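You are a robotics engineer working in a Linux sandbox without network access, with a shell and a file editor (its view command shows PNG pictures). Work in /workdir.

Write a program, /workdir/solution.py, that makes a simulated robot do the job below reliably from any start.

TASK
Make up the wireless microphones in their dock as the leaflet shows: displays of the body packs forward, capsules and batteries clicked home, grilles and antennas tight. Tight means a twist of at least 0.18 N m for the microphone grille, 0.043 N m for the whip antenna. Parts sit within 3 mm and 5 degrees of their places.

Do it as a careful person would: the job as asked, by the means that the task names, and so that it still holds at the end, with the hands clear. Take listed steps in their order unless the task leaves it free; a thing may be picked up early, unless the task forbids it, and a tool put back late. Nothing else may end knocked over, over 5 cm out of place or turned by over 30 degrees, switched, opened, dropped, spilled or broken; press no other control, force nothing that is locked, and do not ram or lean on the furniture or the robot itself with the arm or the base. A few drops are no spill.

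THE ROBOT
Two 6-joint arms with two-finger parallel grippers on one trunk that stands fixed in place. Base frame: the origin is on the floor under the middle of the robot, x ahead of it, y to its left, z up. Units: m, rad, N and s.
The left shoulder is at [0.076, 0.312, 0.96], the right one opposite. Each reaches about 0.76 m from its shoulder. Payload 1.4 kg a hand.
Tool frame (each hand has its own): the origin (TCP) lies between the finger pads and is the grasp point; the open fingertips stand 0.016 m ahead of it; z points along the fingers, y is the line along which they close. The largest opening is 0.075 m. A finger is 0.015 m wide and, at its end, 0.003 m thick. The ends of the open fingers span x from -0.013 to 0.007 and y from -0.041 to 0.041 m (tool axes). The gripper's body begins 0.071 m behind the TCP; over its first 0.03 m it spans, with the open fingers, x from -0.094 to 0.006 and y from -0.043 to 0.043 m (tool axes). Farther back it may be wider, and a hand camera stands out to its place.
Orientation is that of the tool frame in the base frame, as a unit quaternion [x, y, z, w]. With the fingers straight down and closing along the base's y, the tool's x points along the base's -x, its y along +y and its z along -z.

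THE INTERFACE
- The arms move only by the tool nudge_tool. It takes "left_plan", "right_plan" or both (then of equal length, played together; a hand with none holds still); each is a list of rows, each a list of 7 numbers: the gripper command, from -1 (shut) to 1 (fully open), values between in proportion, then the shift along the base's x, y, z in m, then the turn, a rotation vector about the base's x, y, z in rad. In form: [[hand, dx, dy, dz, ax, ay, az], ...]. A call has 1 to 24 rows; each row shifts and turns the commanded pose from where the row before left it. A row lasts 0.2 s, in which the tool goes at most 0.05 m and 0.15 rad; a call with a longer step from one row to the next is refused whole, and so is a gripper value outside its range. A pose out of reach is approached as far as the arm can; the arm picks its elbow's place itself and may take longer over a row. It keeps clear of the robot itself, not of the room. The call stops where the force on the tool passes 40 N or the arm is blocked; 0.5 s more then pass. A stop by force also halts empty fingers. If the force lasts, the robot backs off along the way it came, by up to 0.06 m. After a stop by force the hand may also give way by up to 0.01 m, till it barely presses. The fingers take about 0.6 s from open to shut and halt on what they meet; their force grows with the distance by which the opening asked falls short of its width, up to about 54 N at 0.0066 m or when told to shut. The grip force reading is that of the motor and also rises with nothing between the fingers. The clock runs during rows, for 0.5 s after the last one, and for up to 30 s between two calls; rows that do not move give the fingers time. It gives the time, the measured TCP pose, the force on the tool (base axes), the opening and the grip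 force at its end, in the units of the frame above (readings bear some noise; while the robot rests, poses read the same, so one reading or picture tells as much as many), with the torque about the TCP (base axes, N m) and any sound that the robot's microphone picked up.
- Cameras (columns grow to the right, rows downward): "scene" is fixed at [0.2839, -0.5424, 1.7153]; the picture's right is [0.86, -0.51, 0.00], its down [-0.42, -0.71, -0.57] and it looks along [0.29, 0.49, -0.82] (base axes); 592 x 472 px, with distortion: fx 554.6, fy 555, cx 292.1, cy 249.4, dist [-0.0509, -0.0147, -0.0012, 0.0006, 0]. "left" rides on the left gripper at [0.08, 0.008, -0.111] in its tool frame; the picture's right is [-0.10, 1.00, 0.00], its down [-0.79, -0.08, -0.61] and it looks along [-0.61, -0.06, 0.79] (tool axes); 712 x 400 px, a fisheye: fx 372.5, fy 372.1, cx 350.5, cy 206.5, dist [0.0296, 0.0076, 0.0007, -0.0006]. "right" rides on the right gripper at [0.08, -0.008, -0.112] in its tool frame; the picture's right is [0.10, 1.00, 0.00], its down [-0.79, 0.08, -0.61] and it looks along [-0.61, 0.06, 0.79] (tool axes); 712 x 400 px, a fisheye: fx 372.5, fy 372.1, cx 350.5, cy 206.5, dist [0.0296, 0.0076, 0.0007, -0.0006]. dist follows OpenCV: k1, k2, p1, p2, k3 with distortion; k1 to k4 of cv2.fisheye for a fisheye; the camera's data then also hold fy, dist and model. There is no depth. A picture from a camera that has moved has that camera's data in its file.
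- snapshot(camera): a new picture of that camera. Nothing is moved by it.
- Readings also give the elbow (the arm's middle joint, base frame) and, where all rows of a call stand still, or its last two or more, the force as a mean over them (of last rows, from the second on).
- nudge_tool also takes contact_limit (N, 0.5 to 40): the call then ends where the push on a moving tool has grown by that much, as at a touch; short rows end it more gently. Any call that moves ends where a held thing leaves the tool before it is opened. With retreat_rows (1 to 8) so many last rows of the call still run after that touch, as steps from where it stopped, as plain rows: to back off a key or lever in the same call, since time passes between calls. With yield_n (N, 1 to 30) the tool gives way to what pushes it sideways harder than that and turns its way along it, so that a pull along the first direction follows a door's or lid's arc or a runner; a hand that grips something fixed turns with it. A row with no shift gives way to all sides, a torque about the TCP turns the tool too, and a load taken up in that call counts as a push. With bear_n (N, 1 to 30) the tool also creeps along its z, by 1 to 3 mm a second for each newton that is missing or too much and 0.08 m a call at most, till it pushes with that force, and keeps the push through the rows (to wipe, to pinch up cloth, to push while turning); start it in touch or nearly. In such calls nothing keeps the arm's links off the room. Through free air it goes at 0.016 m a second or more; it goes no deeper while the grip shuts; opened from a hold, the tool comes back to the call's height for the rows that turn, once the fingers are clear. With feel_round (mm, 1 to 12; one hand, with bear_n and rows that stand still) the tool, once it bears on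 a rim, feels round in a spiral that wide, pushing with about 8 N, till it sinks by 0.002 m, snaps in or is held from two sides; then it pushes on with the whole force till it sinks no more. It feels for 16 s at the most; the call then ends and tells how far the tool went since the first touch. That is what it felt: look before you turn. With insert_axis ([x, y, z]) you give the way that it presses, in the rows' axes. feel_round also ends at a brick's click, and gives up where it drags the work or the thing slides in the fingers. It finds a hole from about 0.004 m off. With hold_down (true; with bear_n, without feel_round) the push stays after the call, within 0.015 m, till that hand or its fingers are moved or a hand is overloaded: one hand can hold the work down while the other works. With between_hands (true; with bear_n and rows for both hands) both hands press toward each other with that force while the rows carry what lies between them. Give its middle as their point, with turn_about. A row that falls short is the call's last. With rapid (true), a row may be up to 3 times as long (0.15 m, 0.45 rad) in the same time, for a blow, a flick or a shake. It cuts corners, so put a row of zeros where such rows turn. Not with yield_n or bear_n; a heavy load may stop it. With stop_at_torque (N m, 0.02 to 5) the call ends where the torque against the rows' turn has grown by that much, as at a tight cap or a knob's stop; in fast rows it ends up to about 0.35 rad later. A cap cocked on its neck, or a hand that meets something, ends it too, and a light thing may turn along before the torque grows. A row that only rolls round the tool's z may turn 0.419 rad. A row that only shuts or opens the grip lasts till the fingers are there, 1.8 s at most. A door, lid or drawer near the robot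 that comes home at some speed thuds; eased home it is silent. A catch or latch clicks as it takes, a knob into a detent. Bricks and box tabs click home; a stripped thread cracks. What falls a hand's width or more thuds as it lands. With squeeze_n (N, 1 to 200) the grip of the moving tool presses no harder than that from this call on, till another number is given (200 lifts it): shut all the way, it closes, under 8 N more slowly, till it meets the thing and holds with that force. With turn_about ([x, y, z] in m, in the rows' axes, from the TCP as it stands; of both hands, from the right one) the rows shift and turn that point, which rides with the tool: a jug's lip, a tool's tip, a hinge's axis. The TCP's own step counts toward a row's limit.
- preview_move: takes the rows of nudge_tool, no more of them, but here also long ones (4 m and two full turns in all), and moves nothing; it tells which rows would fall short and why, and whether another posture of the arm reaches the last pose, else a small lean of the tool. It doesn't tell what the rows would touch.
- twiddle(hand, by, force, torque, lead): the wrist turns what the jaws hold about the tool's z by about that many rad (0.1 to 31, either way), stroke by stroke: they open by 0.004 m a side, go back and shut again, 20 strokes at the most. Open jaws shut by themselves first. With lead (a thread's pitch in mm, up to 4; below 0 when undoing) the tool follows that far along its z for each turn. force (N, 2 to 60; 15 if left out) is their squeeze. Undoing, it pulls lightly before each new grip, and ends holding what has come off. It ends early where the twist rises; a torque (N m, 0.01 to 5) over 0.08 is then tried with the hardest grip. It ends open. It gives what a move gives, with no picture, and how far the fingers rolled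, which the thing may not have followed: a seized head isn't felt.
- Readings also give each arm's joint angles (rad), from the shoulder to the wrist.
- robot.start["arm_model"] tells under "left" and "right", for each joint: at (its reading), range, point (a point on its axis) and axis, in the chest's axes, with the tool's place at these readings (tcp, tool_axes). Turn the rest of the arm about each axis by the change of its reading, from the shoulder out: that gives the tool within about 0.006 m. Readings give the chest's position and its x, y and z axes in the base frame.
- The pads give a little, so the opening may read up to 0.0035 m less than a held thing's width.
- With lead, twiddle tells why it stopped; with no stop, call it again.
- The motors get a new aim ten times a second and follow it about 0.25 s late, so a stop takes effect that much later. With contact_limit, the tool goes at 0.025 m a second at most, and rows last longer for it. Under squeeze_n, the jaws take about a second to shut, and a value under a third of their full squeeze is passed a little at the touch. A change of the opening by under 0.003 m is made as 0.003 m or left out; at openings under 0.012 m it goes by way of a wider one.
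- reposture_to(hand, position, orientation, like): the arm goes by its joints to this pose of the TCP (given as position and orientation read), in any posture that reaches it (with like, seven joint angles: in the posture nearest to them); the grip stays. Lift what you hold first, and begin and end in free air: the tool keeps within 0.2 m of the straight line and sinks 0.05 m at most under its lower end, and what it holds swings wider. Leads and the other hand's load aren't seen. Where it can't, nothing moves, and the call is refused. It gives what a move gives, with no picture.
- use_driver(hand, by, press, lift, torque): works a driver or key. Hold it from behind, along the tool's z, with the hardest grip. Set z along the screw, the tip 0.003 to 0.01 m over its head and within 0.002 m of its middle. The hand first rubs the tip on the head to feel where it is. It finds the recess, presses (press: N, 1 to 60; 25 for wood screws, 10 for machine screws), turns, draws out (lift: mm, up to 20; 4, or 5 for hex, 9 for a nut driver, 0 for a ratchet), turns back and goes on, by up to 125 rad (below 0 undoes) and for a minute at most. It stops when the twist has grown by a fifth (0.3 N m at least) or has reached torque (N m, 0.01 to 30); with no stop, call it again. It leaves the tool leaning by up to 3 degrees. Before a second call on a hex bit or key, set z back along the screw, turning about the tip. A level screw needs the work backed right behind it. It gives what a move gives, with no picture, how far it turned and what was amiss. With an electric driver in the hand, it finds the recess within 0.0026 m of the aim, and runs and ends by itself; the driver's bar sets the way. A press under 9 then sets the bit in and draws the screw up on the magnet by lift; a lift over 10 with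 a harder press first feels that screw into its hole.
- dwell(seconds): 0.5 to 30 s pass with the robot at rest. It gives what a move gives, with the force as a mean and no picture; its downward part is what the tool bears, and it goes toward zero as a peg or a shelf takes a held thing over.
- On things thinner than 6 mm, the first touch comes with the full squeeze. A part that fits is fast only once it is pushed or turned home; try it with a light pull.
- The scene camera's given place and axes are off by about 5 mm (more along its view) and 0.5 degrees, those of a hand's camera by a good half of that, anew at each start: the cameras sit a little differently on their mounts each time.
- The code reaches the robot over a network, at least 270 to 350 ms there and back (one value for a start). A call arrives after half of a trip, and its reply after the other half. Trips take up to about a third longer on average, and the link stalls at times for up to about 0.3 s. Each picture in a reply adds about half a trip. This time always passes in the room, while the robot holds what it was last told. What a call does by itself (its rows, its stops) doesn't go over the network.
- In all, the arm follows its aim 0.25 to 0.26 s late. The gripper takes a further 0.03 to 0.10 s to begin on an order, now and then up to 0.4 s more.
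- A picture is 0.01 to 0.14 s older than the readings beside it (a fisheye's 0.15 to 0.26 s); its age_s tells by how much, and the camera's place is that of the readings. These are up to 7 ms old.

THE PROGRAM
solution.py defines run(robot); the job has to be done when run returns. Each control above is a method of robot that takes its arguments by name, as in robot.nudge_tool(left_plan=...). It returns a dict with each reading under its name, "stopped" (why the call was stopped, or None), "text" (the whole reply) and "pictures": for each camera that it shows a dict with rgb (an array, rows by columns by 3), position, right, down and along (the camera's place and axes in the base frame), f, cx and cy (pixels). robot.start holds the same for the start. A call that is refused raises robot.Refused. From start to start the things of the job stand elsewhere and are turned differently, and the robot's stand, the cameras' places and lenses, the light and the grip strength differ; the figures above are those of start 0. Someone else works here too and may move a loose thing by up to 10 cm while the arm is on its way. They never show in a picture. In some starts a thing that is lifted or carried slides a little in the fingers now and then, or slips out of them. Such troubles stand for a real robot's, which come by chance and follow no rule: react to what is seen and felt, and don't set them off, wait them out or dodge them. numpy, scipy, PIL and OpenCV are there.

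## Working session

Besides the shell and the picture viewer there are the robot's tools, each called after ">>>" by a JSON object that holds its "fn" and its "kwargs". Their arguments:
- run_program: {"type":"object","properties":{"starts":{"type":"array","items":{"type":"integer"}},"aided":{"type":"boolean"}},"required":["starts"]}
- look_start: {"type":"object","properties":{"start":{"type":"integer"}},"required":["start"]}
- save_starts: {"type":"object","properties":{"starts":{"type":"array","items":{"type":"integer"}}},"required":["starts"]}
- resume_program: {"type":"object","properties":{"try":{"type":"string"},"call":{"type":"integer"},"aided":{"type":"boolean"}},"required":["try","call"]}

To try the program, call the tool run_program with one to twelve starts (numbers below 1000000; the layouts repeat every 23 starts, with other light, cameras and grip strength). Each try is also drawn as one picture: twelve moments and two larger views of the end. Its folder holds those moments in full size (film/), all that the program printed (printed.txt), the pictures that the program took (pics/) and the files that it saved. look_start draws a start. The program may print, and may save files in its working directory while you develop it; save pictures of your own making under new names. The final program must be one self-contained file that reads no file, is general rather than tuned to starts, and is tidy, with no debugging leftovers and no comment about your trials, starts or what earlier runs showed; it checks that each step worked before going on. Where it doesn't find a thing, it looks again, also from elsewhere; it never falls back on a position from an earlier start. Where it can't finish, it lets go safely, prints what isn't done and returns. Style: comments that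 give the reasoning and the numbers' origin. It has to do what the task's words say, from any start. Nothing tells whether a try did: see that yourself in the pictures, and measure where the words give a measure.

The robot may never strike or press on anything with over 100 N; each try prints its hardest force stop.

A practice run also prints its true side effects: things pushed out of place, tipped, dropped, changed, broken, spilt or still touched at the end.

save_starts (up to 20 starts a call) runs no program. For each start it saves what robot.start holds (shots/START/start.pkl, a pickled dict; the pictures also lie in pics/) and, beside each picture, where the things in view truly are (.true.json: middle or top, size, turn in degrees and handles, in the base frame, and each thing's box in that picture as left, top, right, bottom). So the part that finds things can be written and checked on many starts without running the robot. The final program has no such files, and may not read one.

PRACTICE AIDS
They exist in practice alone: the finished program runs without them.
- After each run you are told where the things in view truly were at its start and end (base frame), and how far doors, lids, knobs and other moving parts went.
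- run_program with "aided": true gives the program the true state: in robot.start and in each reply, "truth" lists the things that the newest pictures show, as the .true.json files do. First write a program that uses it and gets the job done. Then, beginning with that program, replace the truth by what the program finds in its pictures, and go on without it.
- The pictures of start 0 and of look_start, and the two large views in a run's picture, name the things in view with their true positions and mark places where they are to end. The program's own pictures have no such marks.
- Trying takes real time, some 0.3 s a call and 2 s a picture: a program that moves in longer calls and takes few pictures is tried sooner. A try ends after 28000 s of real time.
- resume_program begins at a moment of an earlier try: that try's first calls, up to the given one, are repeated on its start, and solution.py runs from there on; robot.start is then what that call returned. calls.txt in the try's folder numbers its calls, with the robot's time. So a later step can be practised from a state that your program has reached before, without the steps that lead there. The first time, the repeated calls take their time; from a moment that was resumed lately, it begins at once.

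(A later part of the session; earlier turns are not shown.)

```bash
cd /workdir && export OPENBLAS_NUM_THREADS=1 PYTHONPATH=$PYTHONPATH:dev; rm -rf runs/040_* runs/042_* runs/043_* runs/046_* runs/047_* runs/01[3-6]_* runs/02[2-7]_* runs/036_*; du -sh runs
cat dev/full.py dev/dryall.sh; dev/build.sh dev/full.py; python3 dev/lint.py; diff <(cat dev/src_054/*.py) <(cat src/*.py) | grep -c '^[<>]'; (timeout 560 python3 dev/dry.py 8 > /tmp/a0 2>&1 & timeout 560 python3 dev/dry.py -f0.05 16 > /tmp/a1 2>&1; wait); cat /tmp/a0 /tmp/a1
```

```text
500M	runs
def run(robot):
    job = Job(Spy(robot)); job.work()
    builtins.print('t=%.0f calls=%d looks=%d undone=%s' % (job.world.robot.t, job.world.robot.n, LOOKS[0], [s.name for s in job.seats if not s.done]))
#!/bin/sh
# results appear in /tmp/dry.txt as they come
cd /workdir; O=""; L=""; for a in "$@"; do case $a in -*) O="$O $a";; *) L="$L $a";; esac; done; L=${L:-$(seq 0 22)}; : > /tmp/dry.txt
echo $L | tr ' ' '\n' | xargs -P2 -I{} sh -c "timeout 500 python3 dev/dry.py $O {} >> /tmp/dry.txt 2>&1 || echo L{} TIMEOUT >> /tmp/dry.txt"; echo END >> /tmp/dry.txt
cut -c1-${W:-500} /tmp/dry.txt | sort -V
3233
L8 cpu 91 t 2382 looks 220: 
L16 cpu 118 t 2294 looks 226: (slip antenna) | CH3 antenna: the antenna slipped out of the left hand | (held back) | injectedcat: 'dev/src_054/*.py': No such file or directory
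```

>>> {"fn": "run_program", "kwargs": {"starts": [138,146,147,148,153,154,155,156,157,158,159,160], "aided": true}}

```text
start 138: the program ran to its end; ended at 3424 s after 1921 calls; force stops 0; side effects: none; picture: runs/056_start138/film.png
truly, at the start (base frame, m): charging dock middle [0.701, 0.007, 0.765], turned -65.0 degrees; microphone handle middle [0.58, 0.254, 0.758], turned -97.0 degrees; red channel ring middle [0.485, 0.149, 0.748], turned -174.0 degrees; microphone handle middle [0.582, 0.323, 0.758], turned -93.0 degrees; blue channel ring middle [0.449, 0.246, 0.748], turned 101.0 degrees; black body pack middle [0.752, -0.378, 0.786], turned 175.0 degrees; beige body pack middle [0.537, -0.067, 0.786], turned 158.0 degrees; microphone capsule middle [0.464, 0.332, 0.752], turned 98.0 degrees; microphone grille middle [0.476, 0.038, 0.77], turned 42.0 degrees; microphone capsule middle [0.56, 0.097, 0.752], turned 179.0 degrees; microphone grille middle [0.531, -0.157, 0.77], turned -52.0 degrees; whip antenna middle [0.541, -0.245, 0.788], turned -82.0 degrees; slim battery middle [0.45, -0.159, 0.749], turned 22.0 degrees; whip antenna middle [0.547, -0.285, 0.788], turned -82.0 degrees; slim battery middle [0.449, -0.261, 0.749], turned -128.0 degrees; parts holder middle [0.55, -0.307, 0.75], turned -82.0 degrees
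truly, at the end (base frame, m): charging dock middle [0.702, 0.005, 0.765], turned -65.0 degrees; microphone handle middle [0.659, 0.12, 0.834], turned -131.0 degrees; red channel ring middle [0.659, 0.12, 0.893], turned 154.0 degrees; microphone handle middle [0.689, 0.05, 0.834], turned -69.0 degrees; blue channel ring middle [0.689, 0.051, 0.893], turned 142.0 degrees; black body pack middle [0.723, -0.018, 0.796], turned -65.0 degrees; beige body pack middle [0.757, -0.093, 0.796], turned -65.0 degrees; microphone grille middle [0.659, 0.12, 0.927], turned 22.0 degrees; microphone grille middle [0.689, 0.05, 0.927], turned -49.0 degrees; whip antenna middle [0.764, -0.113, 0.876], turned 26.0 degrees; slim battery middle [0.751, -0.085, 0.817], turned 115.0 degrees; whip antenna middle [0.731, -0.039, 0.876], turned -129.0 degrees; slim battery middle [0.718, -0.011, 0.817], turned 115.0 degrees
t=3424 calls=1921 looks=281 undone=[]

start 146: the program ran to its end; ended at 3181 s after 1872 calls; force stops 0; side effects: none; picture: runs/056_start146/film.png
truly, at the start (base frame, m): charging dock middle [0.69, -0.066, 0.765], turned 95.0 degrees; microphone handle middle [0.677, 0.253, 0.758], turned -79.0 degrees; red channel ring middle [0.486, 0.202, 0.748], turned -66.0 degrees; microphone handle middle [0.518, 0.403, 0.758], turned -121.0 degrees; blue channel ring middle [0.411, 0.161, 0.748], turned 126.0 degrees; black body pack middle [0.643, -0.347, 0.786], turned -126.0 degrees; beige body pack middle [0.499, -0.093, 0.786], turned 14.0 degrees; microphone capsule middle [0.586, -0.07, 0.752], turned 9.0 degrees; microphone grille middle [0.635, 0.167, 0.77], turned 143.0 degrees; microphone capsule middle [0.411, -0.144, 0.752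], turned -142.0 degrees; microphone grille middle [0.507, 0.075, 0.77], turned 93.0 degrees; whip antenna middle [0.48, -0.176, 0.788], turned -90.0 degrees; slim battery middle [0.567, -0.237, 0.749], turned -4.0 degrees; whip antenna middle [0.48, -0.216, 0.788], turned -90.0 degrees; slim battery middle [0.4, -0.253, 0.749], turned 19.0 degrees; parts holder middle [0.48, -0.238, 0.75], turned -90.0 degrees
truly, at the end (base frame, m): charging dock middle [0.689, -0.062, 0.765], turned 95.0 degrees; microphone handle middle [0.692, -0.185, 0.834], turned -1.0 degrees; red channel ring middle [0.691, -0.184, 0.893], turned -35.0 degrees; microphone handle middle [0.684, -0.109, 0.834], turned -100.0 degrees; blue channel ring middle [0.685, -0.109, 0.893], turned 110.0 degrees; black body pack middle [0.676, -0.034, 0.796], turned 95.0 degrees; beige body pack middle [0.67, 0.049, 0.796], turned 95.0 degrees; microphone grille middle [0.684, -0.109, 0.927], turned 88.0 degrees; microphone grille middle [0.692, -0.185, 0.927], turned 117.0 degrees; whip antenna middle [0.676, -0.012, 0.876], turned -54.0 degrees; slim battery middle [0.679, -0.043, 0.818], turned 95.0 degrees; whip antenna middle [0.67, 0.071, 0.876], turned -45.0 degrees; slim battery middle [0.672, 0.04, 0.818], turned 95.0 degrees
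t=3181 calls=1872 looks=265 undone=[]

start 147: the program ran to its end; ended at 2649 s after 1563 calls; force stops 0; side effects: none; picture: runs/056_start147/film.png
truly, at the start (base frame, m): charging dock middle [0.594, 0.019, 0.765], turned -78.0 degrees; microphone handle middle [0.524, 0.227, 0.758], turned -86.0 degrees; red channel ring middle [0.362, 0.027, 0.748], turned -68.0 degrees; microphone handle middle [0.42, 0.345, 0.758], turned -83.0 degrees; blue channel ring middle [0.39, 0.179, 0.748], turned -111.0 degrees; black body pack middle [0.435, -0.432, 0.786], turned -159.0 degrees; beige body pack middle [0.671, -0.28, 0.786], turned -172.0 degrees; microphone capsule middle [0.421, 0.037, 0.752], turned 17.0 degrees; microphone grille middle [0.357, -0.152, 0.77], turned -20.0 degrees; microphone capsule middle [0.479, -0.045, 0.752], turned 175.0 degrees; microphone grille middle [0.468, 0.095, 0.77], turned 3.0 degrees; whip antenna middle [0.441, -0.152, 0.788], turned -89.0 degrees; slim battery middle [0.576, -0.205, 0.749], turned 152.0 degrees; whip antenna middle [0.442, -0.192, 0.788], turned -89.0 degrees; slim battery middle [0.366, -0.324, 0.749], turned 160.0 degrees; parts holder middle [0.443, -0.214, 0.75], turned -89.0 degrees
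truly, at the end (base frame, m): charging dock middle [0.594, 0.018, 0.765], turned -78.0 degrees; microphone handle middle [0.577, 0.139, 0.834], turned -143.0 degrees; red channel ring middle [0.578, 0.14, 0.893], turned -85.0 degrees; microphone handle middle [0.592, 0.064, 0.834], turned -40.0 degrees; blue channel ring middle [0.592, 0.065, 0.893], turned -97.0 degrees; black body pack middle [0.61, -0.01, 0.796], turned -78.0 degrees; beige body pack middle [0.626, -0.09, 0.796], turned -78.0 degrees; microphone grille middle [0.592, 0.064, 0.927], turned 62.0 degrees; microphone grille middle [0.577, 0.139, 0.927], turned -38.0 degrees; whip antenna middle [0.612, -0.032, 0.876], turned -39.0 degrees; whip antenna middle [0.628, -0.112, 0.876], turned -98.0 degrees; slim battery middle [0.622, -0.082, 0.818], turned 102.0 degrees
t=2649 calls=1563 looks=255 undone=[]

start 148: the program ran to its end; ended at 3304 s after 1935 calls; force stops 0; side effects: none; picture: runs/056_start148/film.png
truly, at the start (base frame, m): charging dock middle [0.621, -0.055, 0.765], turned -78.0 degrees; microphone handle middle [0.491, 0.155, 0.758], turned -87.0 degrees; red channel ring middle [0.356, 0.215, 0.748], turned -162.0 degrees; microphone handle middle [0.524, 0.266, 0.758], turned -98.0 degrees; blue channel ring middle [0.373, -0.008, 0.748], turned 79.0 degrees; black body pack middle [0.623, -0.322, 0.786], turned -32.0 degrees; beige body pack middle [0.504, -0.131, 0.786], turned -88.0 degrees; microphone capsule middle [0.356, 0.094, 0.752], turned 89.0 degrees; microphone grille middle [0.399, -0.141, 0.77], turned -8.0 degrees; microphone capsule middle [0.374, -0.243, 0.752], turned -33.0 degrees; microphone grille middle [0.483, 0.017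, 0.77], turned 13.0 degrees; whip antenna middle [0.408, -0.348, 0.788], turned -90.0 degrees; slim battery middle [0.479, -0.252, 0.749], turned -169.0 degrees; whip antenna middle [0.408, -0.388, 0.788], turned -90.0 degrees; slim battery middle [0.613, -0.544, 0.749], turned 6.0 degrees; parts holder middle [0.409, -0.41, 0.75], turned -90.0 degrees
truly, at the end (base frame, m): charging dock middle [0.621, -0.057, 0.765], turned -78.0 degrees; microphone handle middle [0.603, 0.064, 0.834], turned 84.0 degrees; red channel ring middle [0.603, 0.064, 0.893], turned 44.0 degrees; microphone handle middle [0.619, -0.01, 0.834], turned -90.0 degrees; blue channel ring middle [0.619, -0.011, 0.893], turned 32.0 degrees; black body pack middle [0.637, -0.085, 0.796], turned -78.0 degrees; beige body pack middle [0.655, -0.164, 0.796], turned -78.0 degrees; microphone grille middle [0.619, -0.01, 0.927], turned -55.0 degrees; microphone grille middle [0.603, 0.064, 0.927], turned -103.0 degrees; whip antenna middle [0.639, -0.107, 0.876], turned -4.0 degrees; slim battery middle [0.633, -0.076, 0.818], turned 102.0 degrees; whip antenna middle [0.657, -0.186, 0.876], turned -7.0 degrees; slim battery middle [0.651, -0.156, 0.818], turned 102.0 degrees; parts holder middle [0.411, -0.409, 0.75], turned -91.0 degrees
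t=3304 calls=1935 looks=332 undone=[]

start 153: the program ran to its end; ended at 2777 s after 1532 calls; force stops 0; side effects: none; picture: runs/056_start153/film.png
truly, at the start (base frame, m): charging dock middle [0.436, -0.158, 0.765], turned -146.0 degrees; microphone handle middle [0.255, 0.036, 0.758], turned -78.0 degrees; red channel ring middle [0.468, 0.209, 0.748], turned 139.0 degrees; microphone handle middle [0.273, 0.153, 0.758], turned -68.0 degrees; blue channel ring middle [0.207, -0.271, 0.748], turned 158.0 degrees; black body pack middle [0.215, -0.157, 0.786], turned 22.0 degrees; beige body pack middle [0.522, -0.498, 0.786], turned -92.0 degrees; microphone capsule middle [0.202, -0.064, 0.752], turned 176.0 degrees; microphone grille middle [0.201, -0.425, 0.77], turned 84.0 degrees; microphone capsule middle [0.467, 0.017, 0.752], turned 92.0 degrees; microphone grille middle [0.208, -0.553, 0.77], turned 128.0 degrees; whip antenna middle [0.295, -0.349, 0.788], turned -64.0 degrees; slim battery middle [0.49, -0.349, 0.749], turned -61.0 degrees; whip antenna middle [0.313, -0.385, 0.788], turned -64.0 degrees; slim battery middle [0.294, -0.544, 0.749], turned -57.0 degrees; parts holder middle [0.322, -0.405, 0.75], turned -64.0 degrees
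truly, at the end (base frame, m): charging dock middle [0.434, -0.159, 0.765], turned -146.0 degrees; microphone handle middle [0.54, -0.097, 0.834], turned 114.0 degrees; red channel ring middle [0.54, -0.097, 0.893], turned -3.0 degrees; microphone handle middle [0.477, -0.14, 0.834], turned 114.0 degrees; blue channel ring middle [0.477, -0.139, 0.893], turned 123.0 degrees; black body pack middle [0.415, -0.185, 0.796], turned -146.0 degrees; beige body pack middle [0.347, -0.231, 0.796], turned -147.0 degrees; microphone grille middle [0.54, -0.097, 0.927], turned 110.0 degrees; microphone grille middle [0.477, -0.14, 0.927], turned 6.0 degrees; whip antenna middle [0.395, -0.196, 0.876], turned -36.0 degrees; slim battery middle [0.421, -0.178, 0.818], turned 34.0 degrees; whip antenna middle [0.327, -0.241, 0.876], turned -16.0 degrees; slim battery middle [0.353, -0.224, 0.817], turned 33.0 degrees; parts holder middle [0.323, -0.402, 0.75], turned -65.0 degrees
t=2777 calls=1532 looks=238 undone=[]

start 154: the program ran to its end; ended at 3385 s after 1817 calls; force stops 0; side effects: none; picture: runs/056_start154/film.png
truly, at the start (base frame, m): charging dock middle [0.661, 0.022, 0.765], turned 80.0 degrees; microphone handle middle [0.51, 0.237, 0.758], turned -92.0 degrees; red channel ring middle [0.381, 0.437, 0.748], turned 18.0 degrees; microphone handle middle [0.483, 0.325, 0.758], turned -101.0 degrees; blue channel ring middle [0.46, -0.162, 0.748], turned 173.0 degrees; black body pack middle [0.519, -0.453, 0.786], turned -168.0 degrees; beige body pack middle [0.366, -0.449, 0.786], turned -10.0 degrees; microphone capsule middle [0.374, -0.029, 0.752], turned 6.0 degrees; microphone grille middle [0.474, 0.16, 0.77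], turned -168.0 degrees; microphone capsule middle [0.357, 0.04, 0.752], turned -164.0 degrees; microphone grille middle [0.353, -0.149, 0.77], turned 58.0 degrees; whip antenna middle [0.442, -0.237, 0.788], turned -97.0 degrees; slim battery middle [0.454, -0.056, 0.749], turned -127.0 degrees; whip antenna middle [0.437, -0.276, 0.788], turned -97.0 degrees; slim battery middle [0.655, -0.224, 0.749], turned 139.0 degrees; parts holder middle [0.434, -0.298, 0.75], turned -97.0 degrees
truly, at the end (base frame, m): charging dock middle [0.661, 0.024, 0.765], turned 79.0 degrees; microphone handle middle [0.631, -0.095, 0.834], turned -104.0 degrees; red channel ring middle [0.632, -0.094, 0.893], turned -43.0 degrees; microphone handle middle [0.645, -0.02, 0.834], turned 14.0 degrees; blue channel ring middle [0.645, -0.02, 0.893], turned -56.0 degrees; black body pack middle [0.658, 0.056, 0.796], turned 79.0 degrees; beige body pack middle [0.408, -0.159, 0.803], turned 40.0 degrees; microphone grille middle [0.645, -0.02, 0.927], turned -101.0 degrees; microphone grille middle [0.631, -0.095, 0.927], turned 5.0 degrees; whip antenna middle [0.664, 0.077, 0.876], turned -49.0 degrees; slim battery middle [0.658, 0.047, 0.818], turned 79.0 degrees; whip antenna middle [0.41, -0.129, 0.788], turned -88.0 degrees; slim battery middle [0.655, -0.224, 0.749], turned 139.0 degrees
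t=3384 calls=1817 looks=331 undone=['CH4 beige pack', 'CH4 antenna', 'CH4 battery']

start 155: the program ran to its end; ended at 2652 s after 1582 calls; force stops 0; side effects: none; picture: runs/056_start155/film.png
truly, at the start (base frame, m): charging dock middle [0.605, -0.018, 0.765], turned -88.0 degrees; microphone handle middle [0.477, 0.207, 0.758], turned -93.0 degrees; red channel ring middle [0.472, -0.031, 0.748], turned -81.0 degrees; microphone handle middle [0.658, 0.235, 0.758], turned -102.0 degrees; blue channel ring middle [0.409, 0.045, 0.748], turned 44.0 degrees; black body pack middle [0.696, -0.288, 0.786], turned -70.0 degrees; beige body pack middle [0.439, -0.49, 0.786], turned 59.0 degrees; microphone capsule middle [0.484, 0.026, 0.752], turned 101.0 degrees; microphone grille middle [0.455, -0.103, 0.77], turned -102.0 degrees; microphone capsule middle [0.458, 0.137, 0.752], turned 41.0 degrees; microphone grille middle [0.598, -0.286, 0.77], turned -166.0 degrees; whip antenna middle [0.489, -0.281, 0.788], turned -90.0 degrees; slim battery middle [0.422, -0.199, 0.749], turned -32.0 degrees; whip antenna middle [0.488, -0.321, 0.788], turned -90.0 degrees; slim battery middle [0.69, -0.389, 0.749], turned 143.0 degrees; parts holder middle [0.488, -0.343, 0.75], turned -90.0 degrees
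truly, at the end (base frame, m): charging dock middle [0.605, -0.019, 0.765], turned -89.0 degrees; microphone handle middle [0.611, 0.028, 0.834], turned -11.0 degrees; red channel ring middle [0.61, 0.104, 0.893], turned -104.0 degrees; microphone handle middle [0.61, 0.104, 0.834], turned -154.0 degrees; blue channel ring middle [0.611, 0.028, 0.893], turned 132.0 degrees; black body pack middle [0.615, -0.049, 0.796], turned -88.0 degrees; beige body pack middle [0.617, -0.13, 0.796], turned -89.0 degrees; microphone grille middle [0.61, 0.104, 0.927], turned -129.0 degrees; microphone grille middle [0.611, 0.028, 0.927], turned 1.0 degrees; whip antenna middle [0.614, -0.071, 0.876], turned -39.0 degrees; slim battery middle [0.613, -0.04, 0.817], turned 92.0 degrees; whip antenna middle [0.616, -0.153, 0.876], turned -57.0 degrees; slim battery middle [0.615, -0.121, 0.818], turned 92.0 degrees; parts holder middle [0.488, -0.343, 0.75], turned -90.0 degrees
t=2652 calls=1582 looks=249 undone=[]

start 156: the program ran to its end; ended at 2447 s after 1462 calls; force stops 0; side effects: none; picture: runs/056_start156/film.png
truly, at the start (base frame, m): charging dock middle [0.541, 0.038, 0.765], turned -83.0 degrees; microphone handle middle [0.441, 0.245, 0.758], turned -94.0 degrees; red channel ring middle [0.427, 0.054, 0.748], turned -150.0 degrees; microphone handle middle [0.579, 0.342, 0.758], turned -91.0 degrees; blue channel ring middle [0.365, 0.001, 0.748], turned 4.0 degrees; black body pack middle [0.459, -0.198, 0.786], turned 104.0 degrees; beige body pack middle [0.367, -0.334, 0.786], turned -2.0 degrees; microphone capsule middle [0.435, 0.163, 0.752], turned -90.0 degrees; microphone grille middle [0.685, -0.062, 0.77],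 turned 113.0 degrees; microphone capsule middle [0.38, 0.112, 0.752], turned -38.0 degrees; microphone grille middle [0.686, -0.151, 0.77], turned 176.0 degrees; whip antenna middle [0.454, -0.285, 0.788], turned -81.0 degrees; slim battery middle [0.604, -0.218, 0.749], turned -17.0 degrees; whip antenna middle [0.46, -0.325, 0.788], turned -81.0 degrees; slim battery middle [0.367, -0.22, 0.749], turned 71.0 degrees; parts holder middle [0.463, -0.346, 0.75], turned -81.0 degrees
truly, at the end (base frame, m): charging dock middle [0.541, 0.036, 0.765], turned -83.0 degrees; microphone handle middle [0.535, 0.159, 0.834], turned 110.0 degrees; red channel ring middle [0.535, 0.159, 0.893], turned 118.0 degrees; microphone handle middle [0.544, 0.083, 0.834], turned -125.0 degrees; blue channel ring middle [0.545, 0.084, 0.893], turned -5.0 degrees; black body pack middle [0.555, 0.008, 0.796], turned -83.0 degrees; beige body pack middle [0.565, -0.074, 0.796], turned -83.0 degrees; microphone grille middle [0.535, 0.159, 0.927], turned -2.0 degrees; microphone grille middle [0.544, 0.083, 0.927], turned 138.0 degrees; whip antenna middle [0.555, -0.014, 0.876], turned -13.0 degrees; slim battery middle [0.552, 0.017, 0.818], turned 97.0 degrees; whip antenna middle [0.565, -0.096, 0.876], turned -44.0 degrees; slim battery middle [0.562, -0.065, 0.818], turned 97.0 degrees; parts holder middle [0.463, -0.346, 0.75], turned -81.0 degrees
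t=2447 calls=1462 looks=238 undone=[]

start 157: the program ran to its end; ended at 3498 s after 2127 calls; force stops 0; side effects: none; picture: runs/056_start157/film.png
truly, at the start (base frame, m): charging dock middle [0.609, 0.036, 0.765], turned -107.0 degrees; microphone handle middle [0.493, 0.263, 0.758], turned -85.0 degrees; red channel ring middle [0.393, -0.027, 0.748], turned -138.0 degrees; microphone handle middle [0.478, 0.354, 0.758], turned -106.0 degrees; blue channel ring middle [0.447, 0.152, 0.748], turned 13.0 degrees; black body pack middle [0.622, -0.219, 0.786], turned -9.0 degrees; beige body pack middle [0.352, -0.323, 0.786], turned 135.0 degrees; microphone capsule middle [0.498, -0.198, 0.752], turned 150.0 degrees; microphone grille middle [0.571, -0.296, 0.77], turned 140.0 degrees; microphone capsule middle [0.455, 0.042, 0.752], turned -16.0 degrees; microphone grille middle [0.431, -0.123, 0.77], turned -30.0 degrees; whip antenna middle [0.43, -0.226, 0.788], turned -90.0 degrees; slim battery middle [0.352, -0.108, 0.749], turned 162.0 degrees; whip antenna middle [0.43, -0.266, 0.788], turned -90.0 degrees; slim battery middle [0.497, -0.29, 0.749], turned 7.0 degrees; parts holder middle [0.43, -0.288, 0.75], turned -90.0 degrees
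truly, at the end (base frame, m): charging dock middle [0.609, 0.035, 0.765], turned -107.0 degrees; microphone handle middle [0.653, 0.148, 0.834], turned -137.0 degrees; red channel ring middle [0.654, 0.148, 0.893], turned -137.0 degrees; microphone handle middle [0.63, 0.077, 0.834], turned -110.0 degrees; blue channel ring middle [0.63, 0.076, 0.893], turned 9.0 degrees; black body pack middle [0.611, 0.003, 0.796], turned -107.0 degrees; beige body pack middle [0.586, -0.075, 0.796], turned -107.0 degrees; microphone grille middle [0.571, -0.296, 0.77], turned 140.0 degrees; microphone capsule middle [0.684, 0.246, 0.753], turned -53.0 degrees; microphone grille middle [0.63, 0.077, 0.927], turned -10.0 degrees; whip antenna middle [0.602, -0.018, 0.876], turned -67.0 degrees; slim battery middle [0.611, 0.012, 0.817], turned 73.0 degrees; whip antenna middle [0.578, -0.096, 0.876], turned -67.0 degrees; slim battery middle [0.587, -0.066, 0.817], turned 73.0 degrees; parts holder middle [0.429, -0.286, 0.75], turned -90.0 degrees
t=3498 calls=2127 looks=338 undone=['CH1 capsule', 'CH1 grille']

start 158: the program ran to its end; ended at 2918 s after 1686 calls; force stops 0; side effects: none; picture: runs/056_start158/film.png
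truly, at the start (base frame, m): charging dock middle [0.581, 0.122, 0.765], turned -58.0 degrees; microphone handle middle [0.392, 0.238, 0.758], turned -35.0 degrees; red channel ring middle [0.316, -0.004, 0.748], turned -78.0 degrees; microphone handle middle [0.284, 0.257, 0.758], turned -41.0 degrees; blue channel ring middle [0.331, 0.084, 0.748], turned 136.0 degrees; black body pack middle [0.39, 0.1, 0.786], turned -46.0 degrees; beige body pack middle [0.386, -0.058, 0.786], turned 72.0 degrees; microphone capsule middle [0.185, 0.094, 0.752], turned -147.0 degrees; microphone grille middle [0.625, -0.144, 0.77], turned 108.0 degrees; microphone capsule middle [0.295, 0.118, 0.752], turned -123.0 degrees; microphone grille middle [0.433, 0.007, 0.77], turned 132.0 degrees; whip antenna middle [0.484, -0.137, 0.788], turned -40.0 degrees; slim battery middle [0.736, -0.276, 0.749], turned 46.0 degrees; whip antenna middle [0.515, -0.163, 0.788], turned -40.0 degrees; slim battery middle [0.651, -0.237, 0.749], turned 133.0 degrees; parts holder middle [0.531, -0.177, 0.75], turned -40.0 degrees
truly, at the end (base frame, m): charging dock middle [0.581, 0.121, 0.765], turned -58.0 degrees; microphone handle middle [0.524, 0.229, 0.834], turned -125.0 degrees; red channel ring middle [0.524, 0.229, 0.893], turned -50.0 degrees; microphone handle middle [0.564, 0.164, 0.834], turned -10.0 degrees; blue channel ring middle [0.564, 0.165, 0.893], turned 150.0 degrees; black body pack middle [0.605, 0.101, 0.796], turned -59.0 degrees; beige body pack middle [0.649, 0.031, 0.796], turned -60.0 degrees; microphone grille middle [0.564, 0.164, 0.927], turned -128.0 degrees; microphone grille middle [0.524, 0.229, 0.927], turned -179.0 degrees; whip antenna middle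 [0.615, 0.081, 0.876], turned -10.0 degrees; slim battery middle [0.642, 0.038, 0.817], turned 120.0 degrees; whip antenna middle [0.658, 0.011, 0.876], turned -20.0 degrees; slim battery middle [0.599, 0.108, 0.818], turned 122.0 degrees
t=2918 calls=1686 looks=255 undone=[]

start 159: the program ran to its end; ended at 2915 s after 1753 calls; force stops 0; side effects: none; picture: runs/056_start159/film.png
truly, at the start (base frame, m): charging dock middle [0.505, 0.052, 0.765], turned -86.0 degrees; microphone handle middle [0.529, 0.254, 0.758], turned -91.0 degrees; red channel ring middle [0.384, 0.125, 0.748], turned -10.0 degrees; microphone handle middle [0.47, 0.351, 0.758], turned -101.0 degrees; blue channel ring middle [0.374, 0.036, 0.748], turned -19.0 degrees; black body pack middle [0.666, -0.385, 0.786], turned -41.0 degrees; beige body pack middle [0.649, -0.277, 0.786], turned 139.0 degrees; microphone capsule middle [0.536, -0.173, 0.752], turned -172.0 degrees; microphone grille middle [0.394, -0.139, 0.77], turned 159.0 degrees; microphone capsule middle [0.607, 0.139, 0.752], turned -84.0 degrees; microphone grille middle [0.559, -0.262, 0.77], turned -64.0 degrees; whip antenna middle [0.47, -0.216, 0.788], turned -97.0 degrees; slim battery middle [0.368, -0.268, 0.749], turned -52.0 degrees; whip antenna middle [0.465, -0.256, 0.788], turned -97.0 degrees; slim battery middle [0.471, -0.449, 0.749], turned 77.0 degrees; parts holder middle [0.462, -0.278, 0.75], turned -97.0 degrees
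truly, at the end (base frame, m): charging dock middle [0.505, 0.051, 0.765], turned -86.0 degrees; microphone handle middle [0.504, 0.174, 0.834], turned -126.0 degrees; red channel ring middle [0.504, 0.174, 0.893], turned -42.0 degrees; microphone handle middle [0.51, 0.098, 0.834], turned -141.0 degrees; blue channel ring middle [0.51, 0.098, 0.893], turned -59.0 degrees; black body pack middle [0.517, 0.021, 0.796], turned -86.0 degrees; beige body pack middle [0.523, -0.061, 0.796], turned -86.0 degrees; microphone grille middle [0.504, 0.174, 0.927], turned 150.0 degrees; microphone grille middle [0.51, 0.098, 0.927], turned -127.0 degrees; whip antenna middle [0.517, -0.001, 0.876], turned -45.0 degrees; slim battery middle [0.515, 0.03, 0.817], turned 94.0 degrees; whip antenna middle [0.523, -0.083, 0.876], turned -45.0 degrees; slim battery middle [0.521, -0.052, 0.818], turned 94.0 degrees; parts holder middle [0.462, -0.278, 0.75], turned -97.0 degrees
t=2915 calls=1753 looks=299 undone=[]

start 160: the program ran to its end; ended at 2657 s after 1586 calls; force stops 0; side effects: none; picture: runs/056_start160/film.png
truly, at the start (base frame, m): charging dock middle [0.539, -0.056, 0.765], turned 72.0 degrees; microphone handle middle [0.418, 0.153, 0.758], turned -89.0 degrees; red channel ring middle [0.278, -0.045, 0.748], turned -136.0 degrees; microphone handle middle [0.477, 0.256, 0.758], turned -122.0 degrees; blue channel ring middle [0.246, 0.151, 0.748], turned -123.0 degrees; black body pack middle [0.381, -0.224, 0.786], turned -10.0 degrees; beige body pack middle [0.57, -0.415, 0.786], turned -67.0 degrees; microphone capsule middle [0.334, 0.006, 0.752], turned 8.0 degrees; microphone grille middle [0.363, -0.114, 0.77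], turned 178.0 degrees; microphone capsule middle [0.282, 0.041, 0.752], turned 23.0 degrees; microphone grille middle [0.242, -0.342, 0.77], turned 140.0 degrees; whip antenna middle [0.323, -0.345, 0.788], turned -82.0 degrees; slim battery middle [0.528, -0.303, 0.749], turned 16.0 degrees; whip antenna middle [0.329, -0.385, 0.788], turned -82.0 degrees; slim battery middle [0.448, -0.421, 0.749], turned 21.0 degrees; parts holder middle [0.332, -0.406, 0.75], turned -82.0 degrees
truly, at the end (base frame, m): charging dock middle [0.54, -0.054, 0.765], turned 72.0 degrees; microphone handle middle [0.494, -0.168, 0.834], turned -143.0 degrees; red channel ring middle [0.494, -0.168, 0.893], turned 177.0 degrees; microphone handle middle [0.518, -0.096, 0.834], turned -118.0 degrees; blue channel ring middle [0.518, -0.095, 0.893], turned 160.0 degrees; black body pack middle [0.54, -0.023, 0.796], turned 72.0 degrees; beige body pack middle [0.566, 0.056, 0.796], turned 72.0 degrees; microphone grille middle [0.494, -0.168, 0.927], turned 122.0 degrees; microphone grille middle [0.518, -0.096, 0.927], turned 133.0 degrees; whip antenna middle [0.549, -0.002, 0.876], turned -28.0 degrees; slim battery middle [0.539, -0.032, 0.818], turned 72.0 degrees; whip antenna middle [0.575, 0.076, 0.876], turned 12.0 degrees; slim battery middle [0.565, 0.047, 0.817], turned 72.0 degrees; parts holder middle [0.331, -0.406, 0.75], turned -82.0 degrees
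t=2657 calls=1586 looks=264 undone=[]
```

```bash
cd /workdir && export OPENBLAS_NUM_THREADS=1 PYTHONPATH=$PYTHONPATH:dev; grep -n "beige\|^==" runs/056_start154/dbg.txt | cut -c1-130 | head -60
```

```text
1:== the dock  t=0
5:   look 3 [11] left 3.2s  +leaflet +dock +grille ~handle ~beige pack ~battery ~red ring ~handle ~capsule ~battery
7:   look 5 [17] left 1.4s poor:battery 24/0.04 +grille +blue ring ~beige pack
10:   look 7 [27] right 3.1s  -battery -capsule +black pack ~beige pack
13:   look 10 [36] right 0.3s poor:beige pack 9/0.34 
29:== CH1 handle  t=163
71:== CH2 handle  t=264
98:== CH1 red ring  t=327
139:== CH2 blue ring  t=434
163:== CH1 capsule  t=501
198:== CH2 capsule  t=583
228:== CH1 grille  t=661
277:== CH2 grille  t=1067
310:   look 133 [673] left 0.8s poor:beige pack 53/0.48 
343:== CH3 black pack  t=1578
381:== CH4 beige pack  t=1710
384:   look 162 [999] right 1.6s poor:beige pack 273/0.53 
386:   retrace beige pack 0.61 -> 0.61 (0.01) [ 0.6 -0.1 -0.2 -1.4  3.6  2.8]
387:   look 164 [1010] right 1.1s poor:beige pack 309/0.55 
388:   retrace beige pack 0.55 -> 0.55 (0.01) [-0.4  0.   0.5 -0.4 -0.4  0.6]
389:   creep 0.0 to go 27.7 [  4.6  -4.7  -0.1 -18.5 -16.8  -7.5] beige (405 -155 813 y40 t2)
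390:   creep 0.0 to go 23.7 [  6.1  -4.6  -0.1 -17.3 -21.2  -0.8] beige (407 -154 809 y40 t2)
391:   creep 0.0 to go 19.5 [  6.5  -5.3  -0.1 -20.4 -24.5  -1.4] beige (407 -155 805 y40 t3)
392:   creep 0.0 to go 17.4 [  6.5  -5.2  -0.1 -23.9 -25.6  -3.4] beige (407 -155 803 y40 t3)
393:   creep 0.0 to go 17.3 [  6.6  -5.2  -0.1 -23.9 -25.9  -3.4] beige (407 -155 803 y40 t3)
394:   weight beige pack [0.7]
395:   look 165 [1020] right 6.1s  -beige pack
396:CH4 beige pack: the beige pack is gone from its place
398:== CH4 beige pack  t=1774
402:   look 170 [1035] left 1.7s poor:beige pack 48/0.56 +holder +beige pack +antenna
406:   look 173 [1048] right 0.8s poor:beige pack 43/0.02 
407:   look 174 [1051] right 2.1s poor:beige pack 90/0.26 
418:   look 185 [1095] right 0.6s poor:beige pack 49/0.33 
419:   look 186 [1098] right 1.0s poor:beige pack 66/0.27 
422:   look 189 [1111] left 0.7s poor:beige pack 70/0.04 
427:   look 192 [1120] left 1.5s poor:holder 133/0.53, beige pack 156/0.36, antenna 68/0.54 
432:   look 193 [1129] right 0.7s poor:beige pack 153/0.39 
433:   look 194 [1136] left 2.4s poor:beige pack 131/0.53, antenna 41/0.55 +antenna ~beige pack
437:   look 195 [1142] right 9.3s poor:battery 35/0.33, antenna 67/0.22, antenna 22/0.41 -holder -beige pack
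438:CH4 beige pack: the beige pack is not where it was thought to be
440:== CH4 beige pack  t=2007
444:   look 200 [1157] right 1.2s  +beige pack
446:   look 201 [1163] left 4.5s  -beige pack
447:CH4 beige pack: the beige pack is not where it was thought to be
449:== CH4 beige pack  t=2060
453:   look 206 [1178] right 1.4s  +beige pack
455:   look 207 [1183] left 4.4s  -beige pack
456:CH4 beige pack: the beige pack is not where it was thought to be
458:== CH4 beige pack  t=2109
461:   look 211 [1195] right 2.9s poor:beige pack 79/0.56 +beige pack
463:   look 212 [1202] left 4.5s poor:dock 146/0.58 -beige pack
464:CH4 beige pack: the beige pack is not where it was thought to be
466:== CH4 beige pack  t=2157
470:   look 217 [1217] right 1.2s  +beige pack
472:   look 218 [1222] left 4.9s  -beige pack
473:CH4 beige pack: the beige pack is not where it was thought to be
475:== CH4 beige pack  t=2207
479:   look 223 [1237] right 1.0s  +beige pack
481:   look 224 [1242] left 4.4s  -beige pack
482:CH4 beige pack: the beige pack is not where it was thought to be
```

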